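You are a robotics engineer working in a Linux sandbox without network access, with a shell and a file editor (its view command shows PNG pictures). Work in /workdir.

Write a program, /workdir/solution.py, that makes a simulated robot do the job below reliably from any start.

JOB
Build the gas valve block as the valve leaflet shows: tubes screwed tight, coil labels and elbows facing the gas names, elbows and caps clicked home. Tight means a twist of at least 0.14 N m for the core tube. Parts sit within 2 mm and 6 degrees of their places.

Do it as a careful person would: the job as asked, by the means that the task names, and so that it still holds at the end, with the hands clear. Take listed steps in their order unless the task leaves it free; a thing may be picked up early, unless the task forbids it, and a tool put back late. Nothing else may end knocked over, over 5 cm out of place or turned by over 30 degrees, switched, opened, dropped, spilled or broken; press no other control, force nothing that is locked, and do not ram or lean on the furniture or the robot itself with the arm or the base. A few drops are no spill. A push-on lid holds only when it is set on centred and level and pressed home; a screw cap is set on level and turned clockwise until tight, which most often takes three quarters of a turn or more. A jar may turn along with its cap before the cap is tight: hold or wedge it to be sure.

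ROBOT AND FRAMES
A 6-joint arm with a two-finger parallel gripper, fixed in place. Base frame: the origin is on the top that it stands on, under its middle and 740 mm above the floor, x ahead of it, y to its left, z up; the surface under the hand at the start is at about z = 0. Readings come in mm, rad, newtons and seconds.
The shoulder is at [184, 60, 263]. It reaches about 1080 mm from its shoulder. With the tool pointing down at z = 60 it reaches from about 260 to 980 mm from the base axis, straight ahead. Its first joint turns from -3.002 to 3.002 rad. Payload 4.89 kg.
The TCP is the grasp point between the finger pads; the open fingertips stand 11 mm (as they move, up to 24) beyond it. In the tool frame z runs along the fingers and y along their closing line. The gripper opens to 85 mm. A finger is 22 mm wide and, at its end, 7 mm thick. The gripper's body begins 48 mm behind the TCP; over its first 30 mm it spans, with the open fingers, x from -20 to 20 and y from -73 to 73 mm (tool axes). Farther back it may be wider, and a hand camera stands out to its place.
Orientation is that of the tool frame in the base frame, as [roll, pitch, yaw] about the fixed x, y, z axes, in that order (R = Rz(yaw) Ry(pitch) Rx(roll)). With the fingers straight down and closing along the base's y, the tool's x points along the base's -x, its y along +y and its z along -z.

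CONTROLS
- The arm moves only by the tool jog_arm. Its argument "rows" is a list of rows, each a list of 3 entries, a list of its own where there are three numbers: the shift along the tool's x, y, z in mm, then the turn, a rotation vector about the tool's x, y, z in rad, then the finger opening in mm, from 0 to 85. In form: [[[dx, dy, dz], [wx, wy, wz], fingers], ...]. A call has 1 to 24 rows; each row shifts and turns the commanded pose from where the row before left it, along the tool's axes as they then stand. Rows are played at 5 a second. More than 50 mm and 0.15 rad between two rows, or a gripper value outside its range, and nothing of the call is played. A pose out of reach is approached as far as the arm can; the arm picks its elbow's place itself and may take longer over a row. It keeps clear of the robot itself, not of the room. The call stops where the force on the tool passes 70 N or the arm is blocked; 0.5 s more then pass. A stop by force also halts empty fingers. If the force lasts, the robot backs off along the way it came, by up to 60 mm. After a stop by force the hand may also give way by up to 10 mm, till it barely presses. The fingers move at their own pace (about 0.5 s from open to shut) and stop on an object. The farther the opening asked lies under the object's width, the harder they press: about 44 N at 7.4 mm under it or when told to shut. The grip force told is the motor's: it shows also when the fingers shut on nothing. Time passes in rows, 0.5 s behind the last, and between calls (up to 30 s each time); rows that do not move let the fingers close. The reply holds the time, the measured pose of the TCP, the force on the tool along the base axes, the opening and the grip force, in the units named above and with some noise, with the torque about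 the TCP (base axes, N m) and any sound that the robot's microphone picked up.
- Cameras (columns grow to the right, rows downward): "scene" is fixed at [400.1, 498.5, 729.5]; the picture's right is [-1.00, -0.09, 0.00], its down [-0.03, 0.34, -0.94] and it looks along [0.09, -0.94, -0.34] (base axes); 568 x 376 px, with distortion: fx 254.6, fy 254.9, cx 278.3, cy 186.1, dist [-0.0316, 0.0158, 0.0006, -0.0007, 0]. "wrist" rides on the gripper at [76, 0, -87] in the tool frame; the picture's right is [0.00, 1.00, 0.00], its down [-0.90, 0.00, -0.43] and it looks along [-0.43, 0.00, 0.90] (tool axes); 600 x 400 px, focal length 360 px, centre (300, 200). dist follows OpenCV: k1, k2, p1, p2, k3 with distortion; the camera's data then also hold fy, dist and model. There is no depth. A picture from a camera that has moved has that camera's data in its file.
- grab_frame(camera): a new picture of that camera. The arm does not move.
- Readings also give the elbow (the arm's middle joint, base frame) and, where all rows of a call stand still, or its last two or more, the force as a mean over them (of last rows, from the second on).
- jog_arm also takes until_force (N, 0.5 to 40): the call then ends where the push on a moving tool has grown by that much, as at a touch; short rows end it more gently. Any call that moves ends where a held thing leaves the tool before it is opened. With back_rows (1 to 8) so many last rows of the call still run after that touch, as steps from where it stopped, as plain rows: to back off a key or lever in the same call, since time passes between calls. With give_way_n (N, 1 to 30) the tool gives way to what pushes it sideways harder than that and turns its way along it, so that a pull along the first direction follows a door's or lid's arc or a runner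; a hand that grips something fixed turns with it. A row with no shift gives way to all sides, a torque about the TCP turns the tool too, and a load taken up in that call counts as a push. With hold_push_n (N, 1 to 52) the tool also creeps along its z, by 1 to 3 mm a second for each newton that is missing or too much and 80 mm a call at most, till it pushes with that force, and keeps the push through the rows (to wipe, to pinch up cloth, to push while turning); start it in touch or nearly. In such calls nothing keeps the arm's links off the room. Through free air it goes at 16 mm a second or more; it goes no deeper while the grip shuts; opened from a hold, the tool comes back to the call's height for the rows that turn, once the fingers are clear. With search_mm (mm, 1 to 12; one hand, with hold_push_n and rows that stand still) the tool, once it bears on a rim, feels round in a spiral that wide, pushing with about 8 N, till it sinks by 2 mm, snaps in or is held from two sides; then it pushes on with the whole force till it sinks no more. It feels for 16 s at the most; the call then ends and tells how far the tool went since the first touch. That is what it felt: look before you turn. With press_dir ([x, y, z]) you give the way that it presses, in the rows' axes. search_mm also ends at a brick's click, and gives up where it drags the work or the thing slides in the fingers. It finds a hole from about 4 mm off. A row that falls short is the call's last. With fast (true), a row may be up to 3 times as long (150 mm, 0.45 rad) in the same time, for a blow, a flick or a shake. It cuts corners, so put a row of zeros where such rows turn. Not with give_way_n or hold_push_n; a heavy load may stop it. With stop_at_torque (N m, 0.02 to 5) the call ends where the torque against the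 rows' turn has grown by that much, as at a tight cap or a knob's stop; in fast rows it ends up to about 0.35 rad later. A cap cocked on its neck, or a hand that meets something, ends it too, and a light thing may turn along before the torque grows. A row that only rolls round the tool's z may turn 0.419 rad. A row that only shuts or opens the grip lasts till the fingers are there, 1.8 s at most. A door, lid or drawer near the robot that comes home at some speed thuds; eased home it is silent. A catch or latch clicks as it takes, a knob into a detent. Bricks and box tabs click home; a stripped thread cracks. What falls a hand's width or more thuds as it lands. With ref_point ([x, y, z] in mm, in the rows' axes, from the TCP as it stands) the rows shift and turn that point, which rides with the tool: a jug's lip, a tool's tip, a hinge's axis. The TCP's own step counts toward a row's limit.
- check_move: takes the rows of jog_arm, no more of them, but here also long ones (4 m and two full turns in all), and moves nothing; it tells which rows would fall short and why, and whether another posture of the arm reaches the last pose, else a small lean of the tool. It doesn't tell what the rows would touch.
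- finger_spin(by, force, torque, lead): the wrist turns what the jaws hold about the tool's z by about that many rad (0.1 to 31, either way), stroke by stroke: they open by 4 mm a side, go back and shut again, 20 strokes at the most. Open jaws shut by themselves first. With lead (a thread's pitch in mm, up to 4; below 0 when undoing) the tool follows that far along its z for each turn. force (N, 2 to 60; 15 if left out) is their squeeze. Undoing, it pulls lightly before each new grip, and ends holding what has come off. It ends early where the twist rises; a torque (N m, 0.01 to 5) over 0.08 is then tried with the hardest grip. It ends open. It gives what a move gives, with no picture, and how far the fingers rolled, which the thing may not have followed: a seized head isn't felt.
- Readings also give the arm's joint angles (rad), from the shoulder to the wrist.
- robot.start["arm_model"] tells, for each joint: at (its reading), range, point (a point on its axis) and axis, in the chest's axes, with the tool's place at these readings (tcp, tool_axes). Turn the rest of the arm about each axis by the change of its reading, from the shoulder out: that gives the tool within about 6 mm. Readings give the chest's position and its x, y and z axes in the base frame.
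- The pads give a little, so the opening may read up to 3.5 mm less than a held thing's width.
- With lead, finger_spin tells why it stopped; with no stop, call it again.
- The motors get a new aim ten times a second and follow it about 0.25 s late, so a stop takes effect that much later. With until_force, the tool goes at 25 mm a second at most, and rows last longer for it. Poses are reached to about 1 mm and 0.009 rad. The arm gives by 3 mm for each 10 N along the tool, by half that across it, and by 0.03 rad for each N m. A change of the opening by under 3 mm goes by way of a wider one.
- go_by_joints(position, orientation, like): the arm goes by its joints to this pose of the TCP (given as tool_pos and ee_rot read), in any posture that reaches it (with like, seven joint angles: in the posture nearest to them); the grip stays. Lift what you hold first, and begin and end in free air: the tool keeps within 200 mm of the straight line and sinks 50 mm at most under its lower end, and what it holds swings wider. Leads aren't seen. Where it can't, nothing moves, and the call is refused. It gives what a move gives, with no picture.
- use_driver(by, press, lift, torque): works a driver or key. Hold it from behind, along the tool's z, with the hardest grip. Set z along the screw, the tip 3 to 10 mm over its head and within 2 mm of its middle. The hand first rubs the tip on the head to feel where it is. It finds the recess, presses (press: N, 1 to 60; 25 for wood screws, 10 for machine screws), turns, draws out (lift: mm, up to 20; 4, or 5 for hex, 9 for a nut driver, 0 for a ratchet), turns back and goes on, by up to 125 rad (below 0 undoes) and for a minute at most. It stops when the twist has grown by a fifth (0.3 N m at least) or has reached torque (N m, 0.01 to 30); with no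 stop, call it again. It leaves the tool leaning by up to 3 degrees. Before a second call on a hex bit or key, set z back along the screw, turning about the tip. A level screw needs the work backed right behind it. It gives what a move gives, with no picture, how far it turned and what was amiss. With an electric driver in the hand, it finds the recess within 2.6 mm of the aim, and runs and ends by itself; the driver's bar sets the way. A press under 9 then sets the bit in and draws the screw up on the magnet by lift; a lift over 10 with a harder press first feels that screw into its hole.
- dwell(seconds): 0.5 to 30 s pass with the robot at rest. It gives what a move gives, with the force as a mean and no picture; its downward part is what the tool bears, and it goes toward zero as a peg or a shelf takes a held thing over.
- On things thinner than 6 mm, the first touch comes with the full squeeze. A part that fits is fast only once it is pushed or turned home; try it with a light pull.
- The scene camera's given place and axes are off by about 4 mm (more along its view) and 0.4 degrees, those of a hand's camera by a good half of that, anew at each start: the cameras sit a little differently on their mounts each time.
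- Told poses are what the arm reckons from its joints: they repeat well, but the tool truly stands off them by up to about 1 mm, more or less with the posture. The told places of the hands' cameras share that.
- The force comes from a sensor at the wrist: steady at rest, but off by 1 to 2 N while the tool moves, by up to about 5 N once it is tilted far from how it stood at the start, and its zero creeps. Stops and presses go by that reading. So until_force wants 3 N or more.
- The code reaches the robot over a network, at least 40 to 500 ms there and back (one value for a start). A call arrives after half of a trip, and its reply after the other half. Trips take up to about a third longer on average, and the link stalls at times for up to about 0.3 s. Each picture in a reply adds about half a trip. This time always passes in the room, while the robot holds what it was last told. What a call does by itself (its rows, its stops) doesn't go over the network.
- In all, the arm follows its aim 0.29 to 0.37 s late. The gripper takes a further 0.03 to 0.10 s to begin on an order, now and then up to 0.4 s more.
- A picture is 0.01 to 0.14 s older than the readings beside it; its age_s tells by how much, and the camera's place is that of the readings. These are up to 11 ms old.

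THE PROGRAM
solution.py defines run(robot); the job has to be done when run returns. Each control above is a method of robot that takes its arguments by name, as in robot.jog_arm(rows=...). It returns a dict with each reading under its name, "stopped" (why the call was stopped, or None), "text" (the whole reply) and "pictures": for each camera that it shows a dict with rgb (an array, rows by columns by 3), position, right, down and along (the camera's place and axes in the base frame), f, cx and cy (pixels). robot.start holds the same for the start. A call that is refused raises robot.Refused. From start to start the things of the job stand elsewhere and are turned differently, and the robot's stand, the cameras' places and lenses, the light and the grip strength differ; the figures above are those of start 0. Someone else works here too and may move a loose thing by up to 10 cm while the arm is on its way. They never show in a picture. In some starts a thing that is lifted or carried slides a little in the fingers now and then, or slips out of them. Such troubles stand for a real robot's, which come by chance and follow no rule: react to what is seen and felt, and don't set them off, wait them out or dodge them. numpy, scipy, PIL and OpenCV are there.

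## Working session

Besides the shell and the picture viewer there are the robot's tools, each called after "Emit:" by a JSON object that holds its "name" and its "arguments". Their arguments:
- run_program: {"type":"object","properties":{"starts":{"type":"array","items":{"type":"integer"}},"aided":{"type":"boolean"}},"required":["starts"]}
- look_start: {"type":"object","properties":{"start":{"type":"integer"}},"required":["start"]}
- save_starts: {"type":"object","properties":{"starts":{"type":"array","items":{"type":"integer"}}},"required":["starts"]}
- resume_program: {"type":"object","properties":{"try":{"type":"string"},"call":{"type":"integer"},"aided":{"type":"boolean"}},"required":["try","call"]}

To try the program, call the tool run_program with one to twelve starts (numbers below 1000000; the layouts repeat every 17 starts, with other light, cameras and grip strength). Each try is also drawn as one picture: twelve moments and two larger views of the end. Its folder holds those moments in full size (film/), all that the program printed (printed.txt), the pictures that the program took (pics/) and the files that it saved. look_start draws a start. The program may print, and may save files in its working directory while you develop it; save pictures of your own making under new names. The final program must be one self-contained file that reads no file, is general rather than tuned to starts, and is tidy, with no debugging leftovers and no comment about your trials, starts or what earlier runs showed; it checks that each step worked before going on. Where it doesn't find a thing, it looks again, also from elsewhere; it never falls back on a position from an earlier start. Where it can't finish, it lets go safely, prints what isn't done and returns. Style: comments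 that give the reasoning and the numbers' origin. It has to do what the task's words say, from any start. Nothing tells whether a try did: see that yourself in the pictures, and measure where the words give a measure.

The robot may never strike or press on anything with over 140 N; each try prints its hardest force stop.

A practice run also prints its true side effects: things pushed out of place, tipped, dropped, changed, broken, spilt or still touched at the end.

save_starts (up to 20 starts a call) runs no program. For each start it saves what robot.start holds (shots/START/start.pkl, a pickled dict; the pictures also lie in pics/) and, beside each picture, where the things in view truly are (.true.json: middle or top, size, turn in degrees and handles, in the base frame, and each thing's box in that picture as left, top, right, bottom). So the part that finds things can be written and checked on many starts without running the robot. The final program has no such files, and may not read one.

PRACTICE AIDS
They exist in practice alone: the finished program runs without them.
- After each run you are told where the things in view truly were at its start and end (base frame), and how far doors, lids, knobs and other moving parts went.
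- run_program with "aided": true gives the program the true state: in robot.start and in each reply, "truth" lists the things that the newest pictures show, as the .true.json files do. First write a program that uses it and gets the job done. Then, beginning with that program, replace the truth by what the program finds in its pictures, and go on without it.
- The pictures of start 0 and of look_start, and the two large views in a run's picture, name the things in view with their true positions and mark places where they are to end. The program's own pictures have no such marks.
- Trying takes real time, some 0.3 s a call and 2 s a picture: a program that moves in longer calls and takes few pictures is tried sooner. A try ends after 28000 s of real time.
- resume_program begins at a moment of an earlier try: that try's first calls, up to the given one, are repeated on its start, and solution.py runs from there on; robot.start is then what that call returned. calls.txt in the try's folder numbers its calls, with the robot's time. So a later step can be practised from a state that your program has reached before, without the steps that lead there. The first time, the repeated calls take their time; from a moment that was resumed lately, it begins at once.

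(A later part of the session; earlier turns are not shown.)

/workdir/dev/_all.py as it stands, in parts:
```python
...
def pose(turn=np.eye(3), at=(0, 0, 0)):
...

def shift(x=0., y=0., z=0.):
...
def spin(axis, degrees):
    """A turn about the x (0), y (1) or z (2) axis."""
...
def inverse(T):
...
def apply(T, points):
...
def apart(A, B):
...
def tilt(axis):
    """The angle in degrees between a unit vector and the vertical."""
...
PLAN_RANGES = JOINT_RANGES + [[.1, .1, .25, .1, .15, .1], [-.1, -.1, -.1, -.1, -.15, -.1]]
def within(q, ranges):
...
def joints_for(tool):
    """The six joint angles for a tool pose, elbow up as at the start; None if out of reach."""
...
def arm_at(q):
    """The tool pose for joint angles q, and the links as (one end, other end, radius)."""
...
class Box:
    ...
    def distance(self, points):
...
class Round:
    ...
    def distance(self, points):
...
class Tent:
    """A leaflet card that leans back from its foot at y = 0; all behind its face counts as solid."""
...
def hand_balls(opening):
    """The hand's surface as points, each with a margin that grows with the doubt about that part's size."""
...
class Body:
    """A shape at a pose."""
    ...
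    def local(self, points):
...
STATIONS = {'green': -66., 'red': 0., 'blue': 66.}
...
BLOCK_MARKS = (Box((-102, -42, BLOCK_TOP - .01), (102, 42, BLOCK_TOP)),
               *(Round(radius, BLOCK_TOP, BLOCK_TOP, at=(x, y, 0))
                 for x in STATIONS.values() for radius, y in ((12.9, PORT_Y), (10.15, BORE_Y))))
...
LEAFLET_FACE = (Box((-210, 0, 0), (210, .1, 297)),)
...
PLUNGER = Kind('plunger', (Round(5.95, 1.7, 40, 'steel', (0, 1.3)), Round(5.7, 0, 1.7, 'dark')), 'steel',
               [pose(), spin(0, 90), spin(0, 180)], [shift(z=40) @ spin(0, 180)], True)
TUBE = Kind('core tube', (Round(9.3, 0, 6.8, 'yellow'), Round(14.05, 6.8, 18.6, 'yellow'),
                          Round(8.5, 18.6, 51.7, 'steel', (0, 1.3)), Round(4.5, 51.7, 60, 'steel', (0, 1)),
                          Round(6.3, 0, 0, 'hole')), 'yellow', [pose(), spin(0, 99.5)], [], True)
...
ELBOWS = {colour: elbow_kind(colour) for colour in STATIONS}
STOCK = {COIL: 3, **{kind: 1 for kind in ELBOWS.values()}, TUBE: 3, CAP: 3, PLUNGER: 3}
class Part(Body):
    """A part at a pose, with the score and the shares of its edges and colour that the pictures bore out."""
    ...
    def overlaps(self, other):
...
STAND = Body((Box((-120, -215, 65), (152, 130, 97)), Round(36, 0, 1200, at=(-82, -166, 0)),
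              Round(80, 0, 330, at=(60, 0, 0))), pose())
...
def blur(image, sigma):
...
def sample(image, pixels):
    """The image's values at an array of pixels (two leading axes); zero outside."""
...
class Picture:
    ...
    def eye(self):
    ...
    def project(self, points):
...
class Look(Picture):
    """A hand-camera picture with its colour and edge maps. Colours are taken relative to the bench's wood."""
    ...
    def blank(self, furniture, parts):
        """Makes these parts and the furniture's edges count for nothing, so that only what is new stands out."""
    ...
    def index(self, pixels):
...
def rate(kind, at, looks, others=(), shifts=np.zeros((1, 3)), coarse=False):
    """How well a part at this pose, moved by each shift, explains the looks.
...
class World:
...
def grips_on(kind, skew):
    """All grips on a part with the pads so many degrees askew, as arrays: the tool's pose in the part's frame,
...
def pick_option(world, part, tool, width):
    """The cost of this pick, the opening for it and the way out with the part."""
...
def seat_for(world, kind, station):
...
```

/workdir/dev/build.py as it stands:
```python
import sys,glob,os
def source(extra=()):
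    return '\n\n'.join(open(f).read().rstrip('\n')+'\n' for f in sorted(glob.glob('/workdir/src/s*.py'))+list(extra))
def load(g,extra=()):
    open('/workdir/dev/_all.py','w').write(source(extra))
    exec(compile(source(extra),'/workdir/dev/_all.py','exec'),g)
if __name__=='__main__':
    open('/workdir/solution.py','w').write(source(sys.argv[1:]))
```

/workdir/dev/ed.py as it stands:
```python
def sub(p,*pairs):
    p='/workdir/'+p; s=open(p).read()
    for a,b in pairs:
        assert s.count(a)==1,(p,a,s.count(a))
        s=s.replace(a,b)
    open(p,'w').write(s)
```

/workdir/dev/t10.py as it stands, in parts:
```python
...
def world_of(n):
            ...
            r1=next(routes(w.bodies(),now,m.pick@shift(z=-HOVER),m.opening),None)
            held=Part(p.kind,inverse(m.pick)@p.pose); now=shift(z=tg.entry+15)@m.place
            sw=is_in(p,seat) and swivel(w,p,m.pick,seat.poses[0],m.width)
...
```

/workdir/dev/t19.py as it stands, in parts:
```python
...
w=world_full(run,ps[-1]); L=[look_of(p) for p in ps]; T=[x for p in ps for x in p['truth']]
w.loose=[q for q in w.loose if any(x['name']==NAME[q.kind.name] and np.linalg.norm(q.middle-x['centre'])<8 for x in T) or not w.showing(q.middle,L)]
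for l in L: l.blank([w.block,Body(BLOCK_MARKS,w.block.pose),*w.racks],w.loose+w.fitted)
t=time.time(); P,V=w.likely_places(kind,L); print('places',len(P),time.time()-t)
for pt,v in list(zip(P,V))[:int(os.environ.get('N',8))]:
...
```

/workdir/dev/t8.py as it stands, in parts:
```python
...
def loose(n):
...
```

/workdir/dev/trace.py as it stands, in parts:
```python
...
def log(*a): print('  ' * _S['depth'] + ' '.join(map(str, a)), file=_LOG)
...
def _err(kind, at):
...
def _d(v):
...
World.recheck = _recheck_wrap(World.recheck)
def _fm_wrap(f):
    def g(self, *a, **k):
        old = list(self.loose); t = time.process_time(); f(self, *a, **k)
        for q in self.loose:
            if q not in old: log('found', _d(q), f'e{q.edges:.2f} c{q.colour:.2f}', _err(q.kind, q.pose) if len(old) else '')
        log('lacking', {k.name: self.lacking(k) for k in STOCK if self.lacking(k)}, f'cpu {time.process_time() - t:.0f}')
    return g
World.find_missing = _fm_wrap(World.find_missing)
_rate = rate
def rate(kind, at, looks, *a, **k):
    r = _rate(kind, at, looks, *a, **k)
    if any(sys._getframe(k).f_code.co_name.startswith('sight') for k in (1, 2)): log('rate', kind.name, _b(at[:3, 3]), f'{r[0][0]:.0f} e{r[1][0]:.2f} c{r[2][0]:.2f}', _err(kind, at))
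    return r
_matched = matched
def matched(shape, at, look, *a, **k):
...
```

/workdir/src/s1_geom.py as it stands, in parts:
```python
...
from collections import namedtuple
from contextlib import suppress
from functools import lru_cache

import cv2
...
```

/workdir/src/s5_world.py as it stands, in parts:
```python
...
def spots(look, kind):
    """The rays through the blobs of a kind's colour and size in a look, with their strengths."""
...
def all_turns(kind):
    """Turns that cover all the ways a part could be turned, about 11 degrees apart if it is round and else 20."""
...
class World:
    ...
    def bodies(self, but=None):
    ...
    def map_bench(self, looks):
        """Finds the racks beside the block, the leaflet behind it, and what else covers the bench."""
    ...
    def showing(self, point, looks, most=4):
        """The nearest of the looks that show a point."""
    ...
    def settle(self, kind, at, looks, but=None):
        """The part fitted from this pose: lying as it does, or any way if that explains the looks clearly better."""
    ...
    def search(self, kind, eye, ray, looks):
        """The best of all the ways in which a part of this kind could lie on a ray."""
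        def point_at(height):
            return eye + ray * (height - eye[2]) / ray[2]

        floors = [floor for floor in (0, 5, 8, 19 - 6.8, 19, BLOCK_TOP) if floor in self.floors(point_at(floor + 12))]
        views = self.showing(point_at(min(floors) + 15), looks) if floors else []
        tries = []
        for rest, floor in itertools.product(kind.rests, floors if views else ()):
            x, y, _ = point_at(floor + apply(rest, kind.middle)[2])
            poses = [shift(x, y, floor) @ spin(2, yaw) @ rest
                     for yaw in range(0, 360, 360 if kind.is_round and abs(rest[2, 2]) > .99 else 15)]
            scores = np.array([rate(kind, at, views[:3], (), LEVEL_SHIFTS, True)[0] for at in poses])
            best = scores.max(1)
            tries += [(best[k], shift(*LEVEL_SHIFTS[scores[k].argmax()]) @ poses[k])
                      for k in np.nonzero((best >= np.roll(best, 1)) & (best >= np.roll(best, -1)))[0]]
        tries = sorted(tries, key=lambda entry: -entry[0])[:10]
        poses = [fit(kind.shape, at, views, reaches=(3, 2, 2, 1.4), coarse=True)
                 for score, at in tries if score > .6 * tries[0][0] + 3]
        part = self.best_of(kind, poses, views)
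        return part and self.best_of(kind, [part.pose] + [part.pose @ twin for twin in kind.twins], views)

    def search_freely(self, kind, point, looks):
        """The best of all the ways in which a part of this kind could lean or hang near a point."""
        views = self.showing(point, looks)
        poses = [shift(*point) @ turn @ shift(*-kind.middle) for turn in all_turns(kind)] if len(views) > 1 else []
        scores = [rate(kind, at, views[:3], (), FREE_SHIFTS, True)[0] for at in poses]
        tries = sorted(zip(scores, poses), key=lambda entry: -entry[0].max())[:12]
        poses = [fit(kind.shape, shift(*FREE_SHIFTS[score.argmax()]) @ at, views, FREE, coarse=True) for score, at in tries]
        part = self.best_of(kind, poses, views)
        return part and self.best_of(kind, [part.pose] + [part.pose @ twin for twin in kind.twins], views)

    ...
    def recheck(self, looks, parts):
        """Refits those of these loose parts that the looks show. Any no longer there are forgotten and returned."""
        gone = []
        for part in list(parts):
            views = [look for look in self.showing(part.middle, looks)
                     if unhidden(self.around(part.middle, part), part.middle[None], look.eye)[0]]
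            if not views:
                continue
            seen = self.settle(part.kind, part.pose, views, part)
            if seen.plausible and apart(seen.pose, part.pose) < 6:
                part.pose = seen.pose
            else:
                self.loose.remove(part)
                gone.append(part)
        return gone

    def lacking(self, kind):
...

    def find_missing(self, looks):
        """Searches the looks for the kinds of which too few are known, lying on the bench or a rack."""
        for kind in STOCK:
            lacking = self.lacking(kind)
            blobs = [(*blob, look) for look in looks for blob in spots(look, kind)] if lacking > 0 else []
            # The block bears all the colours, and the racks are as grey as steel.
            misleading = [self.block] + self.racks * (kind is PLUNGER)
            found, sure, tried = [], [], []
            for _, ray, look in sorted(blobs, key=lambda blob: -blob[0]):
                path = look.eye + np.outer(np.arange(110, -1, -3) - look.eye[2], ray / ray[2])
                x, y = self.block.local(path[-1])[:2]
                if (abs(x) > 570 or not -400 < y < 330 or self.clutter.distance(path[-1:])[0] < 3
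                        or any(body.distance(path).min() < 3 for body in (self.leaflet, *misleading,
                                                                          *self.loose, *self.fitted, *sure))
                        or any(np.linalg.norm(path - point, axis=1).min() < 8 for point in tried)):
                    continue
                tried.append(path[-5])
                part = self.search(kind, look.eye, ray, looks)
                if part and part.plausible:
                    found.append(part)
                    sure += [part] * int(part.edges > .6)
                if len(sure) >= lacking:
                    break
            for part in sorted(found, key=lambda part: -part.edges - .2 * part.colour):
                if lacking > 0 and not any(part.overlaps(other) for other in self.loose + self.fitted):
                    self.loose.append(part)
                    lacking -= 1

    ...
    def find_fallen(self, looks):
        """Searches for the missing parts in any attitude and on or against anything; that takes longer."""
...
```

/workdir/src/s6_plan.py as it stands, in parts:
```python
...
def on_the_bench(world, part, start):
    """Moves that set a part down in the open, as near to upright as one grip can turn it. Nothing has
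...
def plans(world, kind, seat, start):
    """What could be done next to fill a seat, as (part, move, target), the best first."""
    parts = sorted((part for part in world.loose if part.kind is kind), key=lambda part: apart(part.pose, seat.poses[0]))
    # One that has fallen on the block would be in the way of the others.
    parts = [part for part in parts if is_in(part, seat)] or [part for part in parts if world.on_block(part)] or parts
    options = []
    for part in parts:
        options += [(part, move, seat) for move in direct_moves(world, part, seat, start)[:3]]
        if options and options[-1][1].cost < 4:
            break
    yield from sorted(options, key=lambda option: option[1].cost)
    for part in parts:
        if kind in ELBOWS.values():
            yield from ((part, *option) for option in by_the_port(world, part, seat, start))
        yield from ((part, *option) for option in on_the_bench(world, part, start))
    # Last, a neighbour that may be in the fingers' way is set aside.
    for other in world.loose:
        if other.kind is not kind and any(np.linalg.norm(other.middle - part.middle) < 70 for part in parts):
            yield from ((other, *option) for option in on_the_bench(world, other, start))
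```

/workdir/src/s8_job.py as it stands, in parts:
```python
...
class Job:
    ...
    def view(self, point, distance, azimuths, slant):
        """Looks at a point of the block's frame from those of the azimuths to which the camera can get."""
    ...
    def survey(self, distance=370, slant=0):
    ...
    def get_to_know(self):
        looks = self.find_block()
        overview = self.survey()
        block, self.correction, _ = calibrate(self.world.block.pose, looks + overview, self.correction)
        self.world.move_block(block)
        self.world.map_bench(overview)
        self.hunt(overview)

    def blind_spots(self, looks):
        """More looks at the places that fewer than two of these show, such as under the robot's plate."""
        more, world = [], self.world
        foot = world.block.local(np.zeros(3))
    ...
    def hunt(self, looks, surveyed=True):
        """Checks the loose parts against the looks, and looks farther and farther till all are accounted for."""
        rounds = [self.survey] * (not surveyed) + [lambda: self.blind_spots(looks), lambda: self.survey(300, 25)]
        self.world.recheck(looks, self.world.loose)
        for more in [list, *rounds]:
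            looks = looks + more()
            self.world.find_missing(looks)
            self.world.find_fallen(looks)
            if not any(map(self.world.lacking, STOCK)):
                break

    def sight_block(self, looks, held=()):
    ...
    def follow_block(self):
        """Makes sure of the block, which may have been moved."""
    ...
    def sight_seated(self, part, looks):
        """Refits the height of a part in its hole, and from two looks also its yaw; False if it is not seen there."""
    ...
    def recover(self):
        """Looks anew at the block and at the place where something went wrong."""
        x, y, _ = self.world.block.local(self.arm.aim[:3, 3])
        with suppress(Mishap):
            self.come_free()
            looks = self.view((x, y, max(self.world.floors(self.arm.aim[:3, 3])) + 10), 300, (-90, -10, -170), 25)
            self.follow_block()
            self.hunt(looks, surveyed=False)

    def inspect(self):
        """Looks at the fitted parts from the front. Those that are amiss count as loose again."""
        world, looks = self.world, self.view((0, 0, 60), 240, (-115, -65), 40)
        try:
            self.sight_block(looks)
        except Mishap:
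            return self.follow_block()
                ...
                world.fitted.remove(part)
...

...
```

```bash
cd /workdir/dev && export OMP_NUM_THREADS=1 && cat t6.py && python - <<'E'
from ed import sub
s=open('/workdir/src/s5_world.py').read()
i=s.index('    def find_missing(self')
s=s[:i]+'''    def blank_known(self, looks):
        face = Body(LEAFLET_FACE, self.leaflet.pose @ spin(0, -Tent.LEAN))
        for look in looks:
            look.blank([self.block, Body(BLOCK_MARKS, self.block.pose), *self.racks], [face, *self.loose, *self.fitted])

    def is_new(self, part):
        return self.lacking(part.kind) > 0 and not any(part.overlaps(other) for other in self.loose + self.fitted)

    def lying(self, kind, looks):
        """Unknown parts of a kind that seem to lie on the bench or on a rack, the surest first."""
        blobs = [(*blob, look) for look in looks for blob in spots(look, kind)]
        # The block bears all the colours, and the racks are as grey as steel.
        known = [self.leaflet, self.block, *self.racks * (kind is PLUNGER), *self.loose, *self.fitted]
        found, sure, tried = [], [], []
        for _, ray, look in sorted(blobs, key=lambda blob: -blob[0]):
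            path = look.eye + np.outer(np.arange(110, -1, -3) - look.eye[2], ray / ray[2])
            x, y = self.block.local(path[-1])[:2]
            if (abs(x) > 570 or not -400 < y < 330 or self.clutter.distance(path[-1:])[0] < 3
                    or any(body.distance(path).min() < 3 for body in known + sure)
                    or any(np.linalg.norm(path - point, axis=1).min() < 8 for point in tried)):
                continue
            tried.append(path[-5])
            part = self.search(kind, look.eye, ray, looks)
            if part and part.plausible:
                found.append(part)
                sure += [part] * int(part.edges > .6)
            if len(sure) >= self.lacking(kind):
                break
        return sorted(found, key=lambda part: -part.edges - .2 * part.colour)

    def likely_places(self, kind, looks):
        """Points over the bench where the looks agree on edges and on the kind's colour, the likeliest first."""
        grid = np.stack(np.meshgrid(np.arange(-570, 570, 5.), np.arange(-400, 330, 5.), np.arange(5, 106, 5.)), -1)
        points = apply(self.block.pose, grid.reshape(len(grid), -1, 3))
        shown, seen = 0, 1
        for look in looks:
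            size = 5 * look.focal[0] / look.eye[2]
            edges = np.linalg.norm(look.directions[1], axis=1).reshape(look.clear.shape)
            sign = np.sqrt(blur(look.maps[kind.colour], size) * blur(edges, size))
            votes = sample(np.dstack([sign, blur(np.float32(look.counted), size)]), look.project(points))
            shown, seen = shown + votes[..., 0], seen + votes[..., 1]
        likely = (shown / seen).reshape(grid.shape[:3])
        peaks = (likely == ndimage.maximum_filter(likely, 5)) & (likely > .15)
        points = apply(self.block.pose, grid[peaks][np.argsort(-likely[peaks])])
        return points[np.min([body.distance(points) for body in (STAND, *self.bodies())], 0) > -5]

    def fallen(self, kind, looks):
        """Unknown parts of a kind in any attitude, on or against anything, the surest first."""
        shown = (point for point in self.likely_places(kind, looks) if len(self.showing(point, looks)) > 1)
        found = [self.search_freely(kind, point, looks) for point in itertools.islice(shown, 12 if kind.is_round else 4)]
        # These get a closer look, so less is asked of them here.
        return sorted((part for part in found if part.edges > .45 and part.colour > .1), key=lambda part: -part.edges)
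'''
open('/workdir/src/s5_world.py','w').write(s)
sub('src/s5_world.py',
('''        poses = [shift(*point) @ turn @ shift(*-kind.middle) for turn in all_turns(kind)] if len(views) > 1 else []
''','''        poses = [shift(*point) @ turn @ shift(*-kind.middle) for turn in all_turns(kind)]
'''),
('''        part = self.best_of(kind, poses, views)
        return part and self.best_of(kind, [part.pose] + [part.pose @ twin for twin in kind.twins], views)

    def search_freely''','''        return self.best_twin(self.best_of(kind, poses, views), views) if poses else None

    def search_freely'''),
('''        part = self.best_of(kind, poses, views)
        return part and self.best_of(kind, [part.pose] + [part.pose @ twin for twin in kind.twins], views)

    def best_of(self, kind, poses, looks, but=None):
        poses = sorted(poses, key=lambda at: -rate(kind, at, looks)[0][0])[:3]
        # Parts are laid out standing, so the other ways of lying need a little more proof.
        return max((self.settle(kind, at, looks, but) for at in poses), default=None,
                   key=lambda part: part.score * (1.04 if part.pose[2, 2] > .9 else 1))
''','''        return self.best_twin(self.best_of(kind, poses, views), views)

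    def best_of(self, kind, poses, looks):
        poses = sorted(poses, key=lambda at: -rate(kind, at, looks)[0][0])[:3]
        # Parts are laid out standing, so the other ways of lying need a little more proof.
        return max((self.settle(kind, at, looks) for at in poses),
                   key=lambda part: part.score * (1.04 if part.pose[2, 2] > .9 else 1))

    def best_twin(self, part, looks):
        return self.best_of(part.kind, [part.pose] + [part.pose @ twin for twin in part.kind.twins], looks)
'''),
('''            if seen.plausible and apart(seen.pose, part.pose) < 6:
''','''            # Where a part has gone, a fit finds a fifth of its edges at the most.
            if seen.edges > .38 and seen.colour > .1 and np.linalg.norm(seen.middle - part.middle) < 6:
'''))
sub('src/s8_job.py',
('''        self.world.map_bench(overview)
        self.hunt(overview)
''','''        self.world.map_bench(overview)
        for kind in STOCK:
            for part in self.world.lying(kind, overview):
                self.world.loose += [part] * self.world.is_new(part)
        self.hunt(overview)
'''),
('''        """Checks the loose parts against the looks, and looks farther and farther till all are accounted for."""
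        rounds = [self.survey] * (not surveyed) + [lambda: self.blind_spots(looks), lambda: self.survey(300, 25)]
        self.world.recheck(looks, self.world.loose)
        for more in [list, *rounds]:
            looks = looks + more()
            self.world.find_missing(looks)
            self.world.find_fallen(looks)
            if not any(map(self.world.lacking, STOCK)):
                break
''','''        """Looks farther and farther till all the parts are accounted for."""
        world = self.world
        for more in (list, *[self.survey] * (not surveyed), lambda: self.blind_spots(looks), lambda: self.survey(300, 25)):
            if not any(map(world.lacking, STOCK)):
                return
            fresh = more() or looks
            world.recheck(fresh, world.loose)
            looks = looks + fresh * (fresh is not looks)
            for find, kind in itertools.product((world.lying, world.fallen), STOCK):
                if world.lacking(kind):
                    world.blank_known(looks)
                    for part in find(kind, looks)[:world.lacking(kind) + 2]:
                        looks = looks + (self.confirm(part) if world.is_new(part) else [])
        self.look_into_bores()

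    def confirm(self, part):
        """Looks at what seems to be a part from close by, and takes it as one if that bears it out."""
        world = self.world
        looks = self.view(world.block.local(part.middle), 220, (-90, 30, 150), 30)
        shown = world.showing(part.middle, looks)
        if len(shown) > 1:
            part = world.best_twin(world.settle(part.kind, part.pose, shown), shown)
        if part.plausible and world.is_new(part):
            world.loose.append(part)
        return looks

    def front_view(self):
        return self.view((0, 0, 60), 240, (-115, -65), 40)

    def look_into_bores(self):
        """A plunger that is nowhere else may have dropped into a bore, where it can be too faint for a search."""
        world = self.world
        looks = self.front_view() if world.lacking(PLUNGER) else []
        for station in STATIONS:
            part = Part(PLUNGER, seat_for(world, PLUNGER, station).poses[0])
            if looks and world.is_new(part) and self.sight_seated(part, looks):
                world.loose.append(part)
'''),
('''        world, looks = self.world, self.view((0, 0, 60), 240, (-115, -65), 40)
''','''        world, looks = self.world, self.front_view()
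'''))
E
```

```text
from t1 import *
np.set_printoptions(legacy='1.25')
import t1
NAME={'coil':'valve coil','plunger':'valve plunger','cap':'coil cap','core tube':'core tube',**{c+' elbow':c+' hose elbow' for c in STATIONS}}
def err(p,T):
    c=[x for x in T if x['name']==NAME[p.kind.name]]
    x=min(c,key=lambda x:np.linalg.norm(p.middle-x['centre']))
    return p.middle-x['centre'],x
def desc(p,T):
    e,x=err(p,T)
    return f"{p.kind.name:12s} sc {p.score:5.0f} e {p.edges:.2f} c {p.colour:.2f} err {e.round(1)} tilt {tilt(p.pose[:3,2]):.0f}/{x['tilt']} yaw {(np.degrees(np.arctan2(p.pose[1,0],p.pose[0,0]))-x['yaw']+180)%360-180 if not p.kind.is_round else 0:.0f}"
if __name__=='__main__':
  for n in (map(int,sys.argv[1:]) if sys.argv[1:] else ALL):
    B,L,T=prepared(n); t=time.time(); t1.LOG=[]
    w=World(B); w.map_bench(L); t2=time.time(); w.find_missing(L)
    print(n,len(w.loose),'searches',len(t1.LOG),round(t2-t,1),round(time.time()-t2,1))
    for p in w.loose:
        e,x=err(p,T)
        if len(sys.argv)==2 or p.edges<.62 or (np.abs(e).max()>2.2 and x['tilt'] not in (37,)) or abs(tilt(p.pose[:3,2])-x['tilt'])>3 or (p.kind is COIL and abs(float(desc(p,T).split()[-1]))>3): print('  ',desc(p,T))
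    print('   labels',[round(label_reading(p.pose,w.showing(p.middle,L)),2) for p in w.loose if p.kind is COIL],[round(p.edges,2) for p in w.loose if p.kind in (COIL,PLUNGER)])
    pickle.dump([(p.kind.name,p.pose) for p in w.loose],open(f'../v/loose{n}.pkl','wb'))
    for k,p,s,xy,tag in t1.LOG:
        if len(sys.argv)==2: print(k.name,round(s,2),np.round(xy),tag,round(p.edges,2) if p else None,end=' | ')
        if p and p not in w.loose and p.edges>.45: print('     rej',desc(p,T),round(s,2),apply(inverse(B),p.middle).round())
```

```bash
cd /workdir/dev && export OMP_NUM_THREADS=1 && python - <<'E'
from ed import sub
sub('src/s8_job.py',
('''        """Looks farther and farther till all the parts are accounted for."""
''','''        """Searches the looks, and then looks farther and farther, till all the parts are accounted for."""
'''),
('''            fresh = more() or looks
            world.recheck(fresh, world.loose)
            looks = looks + fresh * (fresh is not looks)
''','''            fresh = more()
            world.recheck(fresh, world.loose)
            looks += fresh
'''),
('''                        looks = looks + (self.confirm(part) if world.is_new(part) else [])
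''','''                        looks += self.confirm(part) if world.is_new(part) else []
'''),
('''            self.follow_block()
            self.hunt(looks, surveyed=False)
''','''            self.follow_block()
            self.world.recheck(looks, self.world.loose)
            self.hunt(looks, surveyed=False)
'''))
sub('dev/t6.py',("w.find_missing(L)","[w.loose.extend([p]*w.is_new(p)) for k in STOCK for p in w.lying(k,L)]"))
sub('dev/t10.py',("held=Part(p.kind,inverse(m.pick)@p.pose)","held=Part(p.kind,m.held)"))
sub('dev/t19.py',("for l in L: l.blank([w.block,Body(BLOCK_MARKS,w.block.pose),*w.racks],w.loose+w.fitted)","w.blank_known(L)"),
("P,V=w.likely_places(kind,L);","P=[q for q in w.likely_places(kind,L) if len(w.showing(q,L))>1]; V=np.zeros(len(P));"))
s=open('trace.py').read()
i=s.index('def _fm_wrap'); j=s.index('_rate = rate')
s=s[:i]+'''def _fm_wrap(f):
    def g(self, kind, looks):
        t = time.process_time(); r = f(self, kind, looks)
        log(f.__name__, kind.name, len(looks), f'cpu {time.process_time() - t:.0f}:', *[f'{_d(q)} e{q.edges:.2f} c{q.colour:.2f} {_err(q.kind, q.pose) if self.fitted or len(looks) != 12 else ""}' for q in r[:4]])
        return r
    return g
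World.lying, World.fallen = _fm_wrap(World.lying), _fm_wrap(World.fallen)
_confirm = Job.confirm
def _cf(self, part):
    n = len(self.world.loose); r = _confirm(self, part); q = self.world.loose[-1]
    log('CONFIRMED' if len(self.world.loose) > n else 'REJECTED', *([_d(q), f'e{q.edges:.2f} c{q.colour:.2f}', _err(q.kind, q.pose)] if len(self.world.loose) > n else []))
    return r
Job.confirm = _cf
'''+s[j:]
s=s.replace("for k in (1, 2)): log('rate'","for k in (1, 2, 3)): log('rate'")
open('trace.py','w').write(s)
E
N=5 python t19.py 015_start119 plunger 89 93;N=5 python t19.py 015_start119 plunger 171 175 179 183 187; (python t10.py 102 103 104 105 106 107 108 109 > /tmp/a.txt &  python t10.py 110 111 112 113 114 115 116 100 118 > /tmp/b.txt; wait); cat /tmp/a.txt /tmp/b.txt | cut -c1-420
```

```text
places 47 0.1657254695892334
[-70.   0.  55.] 0.0 s43 e0.73 c0.99 [-72.  11.  49.] err [-0.4 -0.8  0.2] tilt 93/79 0.6
[180.  20.  20.] 0.0 s13 e0.23 c0.91 [187.  21.  22.] err [-259.5  -10.5  -27.3] tilt 70/79 0.6
[160.  20.  90.] 0.0 s8 e-0.02 c0.91 [167.  23.  81.] err [-239.3  -12.7   31.6] tilt 96/79 0.6
[-190.   10.    5.] 0.0 s15 e0.59 c0.62 [-196.    8.    4.] err [123.8   2.  -44.6] tilt 139/79 0.5
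[-175.    5.   25.] 0.0 s28 e0.38 c0.95 [-172.   -8.   20.] err [ 99.5  17.7 -28.5] tilt 69/79 0.5
places 85 0.25426268577575684
[-40.  95.   5.] 0.0 s60 e0.65 c0.72 [-40.  99.   4.] err [ 0.4  0.4 -2.2] tilt 95/90 1.0
[-70.   5.  45.] 0.0 s35 e0.74 c0.97 [-69.  13.  51.] err [-0.4 -0.2  0.8] tilt 47/46 0.9
[-180.    5.   15.] 0.0 s9 e0.26 c0.62 [-170.    1.   16.] err [100.1  11.3 -33.7] tilt 81/46 0.9
[190.  30.   5.] 0.0 s6 e0.07 c0.89 [197.  32.  -0.] err [-236.5   68.    -6.2] tilt 68/90 0.9
[-0. 20. 45.] 0.0 s10 e0.06 c0.98 [ 8.  7. 49.] err [-77.3   5.4  -0.7] tilt 61/46 0.9
102 42 s core 3.6 w17+16 l0/0 | core 11.4 w17+16 l55/45 | gree BENCH 6.8 w32+16 l0/0 | gree 13.5 w32+16 l45/45 | red  PORT-165 4.7 w16+16 l7/30 | red  8.8 w16+16 l0/0 | blue PORT60 11.9 w32+16 l45/45 | blue 5.0 w16+16 l15/15 sw | coil 3.5 w32+16 l0/0 | coil 5.0 w32+16 l30/30 | cap 7.7 w22+16 l0/0 | cap 7.8 w22+16 l0/0 | cap 8.2 w22+16 l0/0 |
103 20 s plun 3.9 w12+16 l15/15 | gree BENCH 10.1 w32+16 l31/31 | gree 13.7 w32+16 l45/45 | red  BENCH 5.2 w32+16 l0/0 | red  14.2 w32+16 l60/30 | blue 4.9 w16+16 l22/15 | coil 3.6 w32+16 l0/0 | cap 7.8 w22+16 l0/0 | cap 8.5 w22+16 l0/0 | cap 9.4 w22+16 l15/15 |
104 24 s plun 3.5 w12+16 l0/0 | core 3.6 w17+16 l0/0 | gree BENCH 7.2 w32+16 l0/0 | gree 13.1 w32+16 l30/60 | red  BENCH 4.9 w32+16 l0/0 | red  13.9 w32+16 l60/30 | blue PORT180 5.6 w16+16 l8/45 | blue 8.8 w16+16 l0/0 | cap 7.7 w22+16 l0/0 | cap 8.0 w22+16 l0/0 | cap 14.3 w22+16 l45/45 aside |
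105 21 s gree 16.6 w32+8 l30/60 | red  BENCH 4.9 w32+16 l0/0 | red  13.9 w32+16 l60/30 | blue 4.7 w16+16 l22/15 | cap 7.9 w22+16 l0/0 | cap 8.3 w22+16 l0/0 | cap 9.7 w22+16 l15/15 |
106 27 s core 4.0 w17+16 l15/15 | core 3.9 w17+16 l15/15 | gree BENCH 8.7 w32+16 l0/0 | gree 13.6 w32+16 l45/45 | red  PORT-45 11.6 w32+16 l30/60 | red  4.4 w16+16 l0/0 sw | blue 5.3 w16+16 l22/15 | coil 3.6 w32+16 l0/0 | cap 7.7 w22+16 l0/0 | cap 8.1 w22+16 l0/0 | cap 9.5 w22+16 l15/15 |
107 30 s plun 6.2 w12+16 l30/30 | gree 16.3 w32+16 l45/45 | red  PORT-45 12.1 w32+16 l30/60 | red  4.4 w16+16 l0/0 sw | blue 4.5 w16+16 l22/15 | coil 5.0 w39+16 l0/0 | cap 7.7 w22+16 l0/0 | cap 8.4 w22+16 l0/0 | cap 9.4 w22+16 l15/15 |
108 44 s plun 8.4 w12+16 l30/30 aside | plun 8.2 w12+16 l45/45 aside | gree BENCH 8.1 w32+16 l30/30 | gree PORT135 12.7 w32+16 l60/30 | gree 9.8 w16+16 l0/0 | red  BENCH 8.7 w32+16 l30/30 aside | red  PORT-60 12.3 w32+16 l60/30 | red  5.1 w16+16 l15/15 sw | blue BENCH 6.4 w16+16 l15/15 | blue PORT30 9.6 w16+16 l30/60 | blue 3.6 w16+16 l0/0 sw | cap 7.7 w22+16 l0/0 | cap 8.3 w22+16 l0/0 | cap 8.1 w22+16 l0/0 |
109 18 s plun 3.6 w12+16 l0/0 | gree BENCH 4.9 w32+16 l0/0 | gree 13.6 w32+16 l45/45 | red  20.7 w32+16 l60/30 | blue 5.3 w16+16 l22/15 | cap 7.7 w22+16 l0/0 | cap 8.0 w22+16 l0/0 | cap 9.3 w22+16 l15/15 |
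110 34 s gree BENCH 6.3 w32+16 l15/15 | gree 13.7 w32+16 l45/45 | red  PORT-60 17.5 w32+8 l30/60 | red  5.0 w16+16 l15/15 sw | blue 5.2 w16+16 l22/15 | coil 4.6 w32+16 l30/30 | cap 7.8 w22+16 l0/0 | cap 8.1 w22+16 l0/0 | cap 9.5 w22+16 l15/15 |
111 20 s gree BENCH 11.5 w31+16 l15/15 | gree 13.9 w32+16 l45/45 | red  BENCH 8.2 w31+16 l0/0 | red  14.9 w32+16 l60/30 | blue 4.7 w16+16 l22/15 | coil 3.6 w32+16 l0/0 | cap 7.7 w22+16 l0/0 | cap 7.7 w22+16 l0/0 | cap 8.3 w22+16 l0/0 |
112 21 s plun 4.6 w12+16 l15/15 | core 4.1 w17+16 l15/15 | gree BENCH 6.7 w32+16 l15/15 | gree 14.2 w32+16 l45/45 | red  BENCH 7.4 w32+16 l15/15 | red  14.3 w32+16 l60/30 | blue 4.7 w16+16 l22/15 | coil 3.5 w32+16 l0/0 | cap 7.7 w22+16 l0/0 | cap 7.7 w22+16 l0/0 | cap 8.0 w22+16 l0/0 |
113 32 s plun 4.3 w12+16 l15/15 | core 3.6 w17+16 l0/0 | core 3.6 w17+16 l0/0 | gree PORT45 16.0 w32+16 l45/45 | gree 4.3 w16+16 l0/0 sw | blue BENCH 4.3 w16+16 l24/24 | 
   NONE red elbow tilt 90 [450. 896.   8.] [-247.  211.    8.]
 blue 4.7 w16+16 l22/15 | cap 7.7 w22+16 l0/0 | cap 8.4 w22+16 l0/0 | cap 8.3 w22+16 l0/0 |
114 29 s plun 4.1 w12+16 l15/15 | core 3.8 w17+16 l15/15 | gree PORT135 12.3 w32+16 l30/60 | gree 9.7 w16+16 l0/0 | red  16.0 w32+16 l60/30 | blue PORT180 4.2 w16+16 l7/30 | blue 8.8 w16+16 l0/0 | coil 5.1 w32+16 l30/30 | cap 7.7 w22+16 l0/0 | cap 7.8 w22+16 l0/0 | cap 8.1 w22+16 l0/0 |
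115 24 s core 3.8 w17+16 l0/0 | gree 13.0 w32+16 l30/60 | red  15.8 w32+8 l60/30 | blue PORT-165 4.5 w16+16 l7/30 | blue 8.7 w16+16 l0/0 | coil 3.6 w32+16 l1/0 | cap 7.7 w22+16 l0/0 | cap 7.7 w22+16 l0/0 | cap 8.0 w22+16 l0/0 |
116 34 s core 3.9 w17+16 l15/15 | core 5.2 w17+16 l30/30 | gree BENCH 5.0 w16+16 l16/15 | gree 10.1 w16+16 l30/60 | red  BENCH 14.5 w32+8 l21/10 | red  PORT-30 11.9 w32+16 l45/45 | red  3.7 w16+16 l0/0 sw | blue PORT-165 5.9 w16+16 l7/30 | blue 8.8 w16+16 l0/0 | cap 7.7 w22+16 l0/0 | cap 7.7 w22+16 l0/0 | cap 8.0 w22+16 l0/0 |
100 24 s plun 3.6 w12+16 l0/0 | plun 3.6 w12+16 l0/0 | core 5.2 w17+16 l30/30 | gree PORT75 11.5 w32+16 l30/60 | gree 7.3 w16+16 l30/30 sw | red  BENCH 4.9 w32+16 l0/0 | red  14.0 w32+16 l60/30 | blue 4.7 w16+16 l22/15 | coil 4.2 w32+16 l15/15 | cap 7.7 w22+16 l0/0 | cap 7.7 w22+16 l0/0 | cap 7.8 w22+16 l0/0 |
118 15 s core 3.8 w17+16 l15/15 | gree 10.7 w16+16 l30/60 | red  BENCH 8.5 w32+16 l30/30 | red  14.8 w32+16 l60/30 | blue 4.7 w16+16 l22/15 | coil 5.1 w32+16 l30/30 | cap 7.7 w22+16 l0/0 | cap 11.3 w22+16 l30/30 | cap 17.2 w22+16 l60/60 |
```

```bash
cd /workdir/dev && export OMP_NUM_THREADS=1 && cat t11.py | head -14; cat > t20.py <<'E'
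from t10 import *
w=world_of(113); p=[x for x in w.loose if x.kind is ELBOWS['red']][0]; Bi=inverse(w.block.pose)
w.loose=[x for x in w.loose if x.kind not in (PLUNGER,TUBE)]
print((Bi@p.pose).round(2)[:3]); print('leaflet',(Bi@w.leaflet.pose).round(2)[:2],'robot',Bi[:3,3],'in leaflet frame',w.leaflet.local(p.middle))
print([(x.kind.name,apply(Bi,x.middle)) for x in w.loose if x is not p and apart(x.pose,p.pose)<150])
res=[]
for twist in (0,-15,15,-30,30,-45,45):
  for skew in (0,-10,10,-20,20):
      tools,widths,costs,groups,corners=grips_on(p.kind,skew)
      P=shift(*p.middle)@spin(2,twist)@shift(*-p.middle)@p.pose
      for g in np.unique(groups):
        ks=np.nonzero(groups==g)[0]; h=(corners[ks]@P[2]).min(1)
        if not (h>1.3).any(): continue
        k=ks[h>1.3][np.argmin(costs[ks][h>1.3])]; T=P@tools[k]
        if tilt(-T[:3,2])>70: continue
        q=joints_for(T)
        if q is None: continue
        links=arm_at(q)[1]
        a=[round(min(w.leaflet.distance(np.linspace(a,b,8)))-r) for a,b,r in links[2:]]
        hb,mg=hand_balls(int(widths[k]+8)); hd=round((w.leaflet.distance(apply(T,hb))-mg).min())
        res.append((min(*a,hd),twist,skew,widths[k],round(tilt(-T[:3,2])),(Bi@T)[:3,2].round(2),q[2].round(2),bool(within(q,PLAN_RANGES)),a,hd,round(costs[k],1),round(pick_option(w,p,T,widths[k])[0],1)))
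for r in sorted(res,key=lambda r:-r[0])[:24]: print(r)
d=survey(113)
for i,q in enumerate(d['pics']):
    l=Look(q,q['tool'],85); px=l.project(p.middle)
    if (px>20).all() and (px<[580,380]).all(): im=q['rgb'][...,::-1].copy(); cv2.circle(im,tuple(px.astype(int)),30,(0,255,255),1); cv2.imwrite('/workdir/v/a.png',im); print(i)
E
python t20.py
```

```text
from t10 import *
from collections import Counter
def why(w,bodies,tool,opening):
    q=joints_for(tool)
    if q is None: return 'reach'
    g=gaps(bodies,tool,opening)
    if g is None: return 'self'
    if g.min()<1:
        i=g.argmin(); return ['bench','stand'][i] if i<2 else (bodies[i-2].kind.name if isinstance(bodies[i-2],Part) else f'b{i-2}')
    return 'ok'
if __name__=='__main__':
  n=int(sys.argv[1]); w=world_of(n)
  for p in w.loose: print(p.kind.name,p.middle.round(),round(tilt(p.pose[:3,2])))
  for p in w.loose:
[[  -0.     -0.96    0.26 -252.76]
 [   0.     -0.26   -0.96  201.18]
 [   1.      0.      0.      8.06]]
leaflet [[  1.     0.02   0.     7.31]
 [ -0.02   1.    -0.   164.03]] robot [ 649.92 -238.21    0.06] in leaflet frame [-255.05   40.86    8.06]
[('blue elbow', array([-290.82,  169.31,    9.82]))]
(1, -15, 0, 32.5, 45, array([-0.  ,  0.71, -0.71]), 0.0, False, [69, 56, 172, 91], 1, 4.3, inf)
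(1, -15, 0, 32.5, 45, array([-0.  ,  0.71, -0.71]), 0.0, False, [69, 56, 172, 91], 1, 4.3, inf)
(-1, 15, 20, 32.5, 48, array([-0.04,  0.75, -0.66]), 0.19, False, [68, 54, 175, 92], -1, 7.6, inf)
(-1, 15, 20, 32.5, 48, array([-0.04,  0.75, -0.66]), 0.19, False, [68, 54, 175, 92], -1, 7.6, inf)
(-2, 0, 10, 32.5, 46, array([-0.02,  0.72, -0.7 ]), 0.0, False, [66, 52, 170, 88], -2, 5.3, inf)
(-2, 0, 10, 32.5, 46, array([-0.02,  0.72, -0.7 ]), 0.0, False, [66, 52, 170, 88], -2, 5.3, inf)
(-2, -30, -20, 32.5, 62, array([-0.12,  0.87, -0.47]), 0.18, False, [57, 43, 171, 97], -2, 5.7, inf)
(-2, -30, -20, 32.5, 62, array([-0.12,  0.87, -0.47]), 0.18, False, [57, 43, 171, 97], -2, 5.7, inf)
(-3, 15, 20, 32.5, 62, array([-0.11,  0.88, -0.47]), 0.16, False, [57, 43, 172, 97], -3, 5.7, inf)
(-3, 15, 20, 32.5, 62, array([-0.11,  0.88, -0.47]), 0.16, False, [57, 43, 172, 97], -3, 5.7, inf)
(-3, -30, -10, 32.5, 31, array([-0.04,  0.52, -0.85]), 0.09, False, [50, 37, 143, 70], -3, 5.5, inf)
(-3, -45, -20, 32.5, 25, array([-0.18,  0.38, -0.91]), 0.47, True, [28, 15, 117, 54], -3, 9.1, inf)
(-4, -30, -20, 32.5, 48, array([-0.16,  0.73, -0.66]), 0.51, True, [58, 44, 170, 89], -4, 7.6, inf)
(-4, -30, -20, 32.5, 48, array([-0.16,  0.73, -0.66]), 0.51, True, [58, 44, 170, 89], -4, 7.6, inf)
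(-5, -30, -10, 32.5, 18, array([-0.1 ,  0.29, -0.95]), 0.09, False, [22, 9, 104, 46], -5, 4.8, inf)
(-6, -30, -10, 32.5, 31, array([-0.04,  0.52, -0.85]), 0.09, False, [50, 37, 143, 70], -6, 5.5, inf)
(-8, -15, -10, 32.5, 61, array([-0.18,  0.85, -0.49]), 0.36, True, [49, 35, 162, 91], -8, 4.8, inf)
(-8, -15, -10, 32.5, 61, array([-0.18,  0.85, -0.49]), 0.36, True, [49, 35, 162, 91], -8, 4.8, inf)
(-8, 15, 10, 32.5, 31, array([-0.1 ,  0.51, -0.85]), 0.36, True, [46, 33, 141, 69], -8, 5.5, inf)
(-8, 15, 10, 32.5, 31, array([-0.1 ,  0.51, -0.85]), 0.36, True, [46, 33, 141, 69], -8, 5.5, inf)
(-8, 30, 20, 32.5, 48, array([-0.23,  0.71, -0.66]), 0.61, True, [51, 37, 165, 86], -8, 7.6, inf)
(-8, 30, 20, 32.5, 48, array([-0.23,  0.71, -0.66]), 0.61, True, [51, 37, 165, 86], -8, 7.6, inf)
(-9, 0, 0, 32.5, 45, array([-0.19,  0.68, -0.71]), 0.57, True, [54, 40, 164, 85], -9, 4.3, inf)
(-9, 0, 0, 32.5, 45, array([-0.19,  0.68, -0.71]), 0.57, True, [54, 40, 164, 85], -9, 4.3, inf)
0
6
7
```

View /workdir/v/a.png

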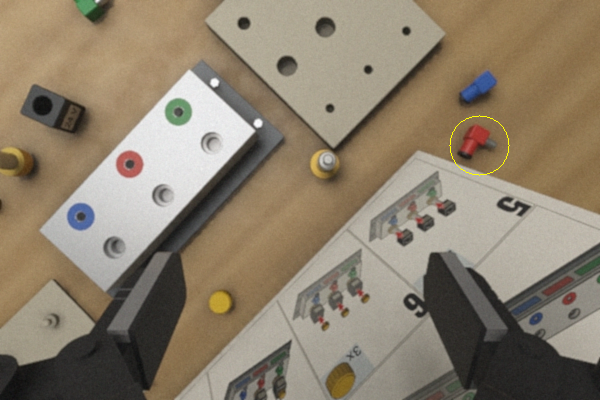

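```bash
cd /workdir/dev && export OMP_NUM_THREADS=1 && python - <<'E'
from ed import sub
sub('src/s6_plan.py',
('''    # Last, a neighbour that may be in the fingers' way is set aside.
''','''    # Then a neighbour that may be in the fingers' way is set aside.
'''),
('''            yield from ((other, *option) for option in on_the_bench(world, other, start))
''','''            yield from ((other, *option) for option in on_the_bench(world, other, start))
    # In the last resort the fingers may brush the leaflet's edge, which gives way by a centimetre without harm.
    brushed = copy(world)
    brushed.leaflet = Body((Tent(-200, 200),), world.leaflet.pose @ shift(y=10))
    for part in parts:
        yield from ((part, *option) for option in on_the_bench(brushed, part, start))
'''))
sub('src/s1_geom.py',('from contextlib import suppress\n','from contextlib import suppress\nfrom copy import copy\n'))
E
python t10.py 113 | cut -c1-600; cat /workdir/runs/015_start119/calls.txt | head -5
```

```text
113 39 s plun 4.3 w12+16 l15/15 | core 3.6 w17+16 l0/0 | core 3.6 w17+16 l0/0 | gree PORT45 16.0 w32+16 l45/45 | gree 4.3 w16+16 l0/0 sw | blue BENCH 4.3 w16+16 l24/24 | red  BENCH 15.9 w32+8 l45/45 | red  PORT-30 11.9 w32+16 l30/60 | red  3.7 w16+16 l0/0 sw | blue 5.0 w16+16 l22/15 | cap 7.7 w22+16 l0/0 | cap 8.4 w22+16 l0/0 | cap 8.3 w22+16 l0/0 |
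1 1.6 s jog_arm
2 1.9 s grab_frame
3 3.9 s check_move
4 7.3 s jog_arm
5 8.8 s jog_arm
```

```bash
cd /workdir && python dev/build.py dev/trace.py && python -m pyflakes solution.py 2>/dev/null | head; python -c "import ast;ast.parse(open('/workdir/solution.py').read())"
```

```text
(no output)
```

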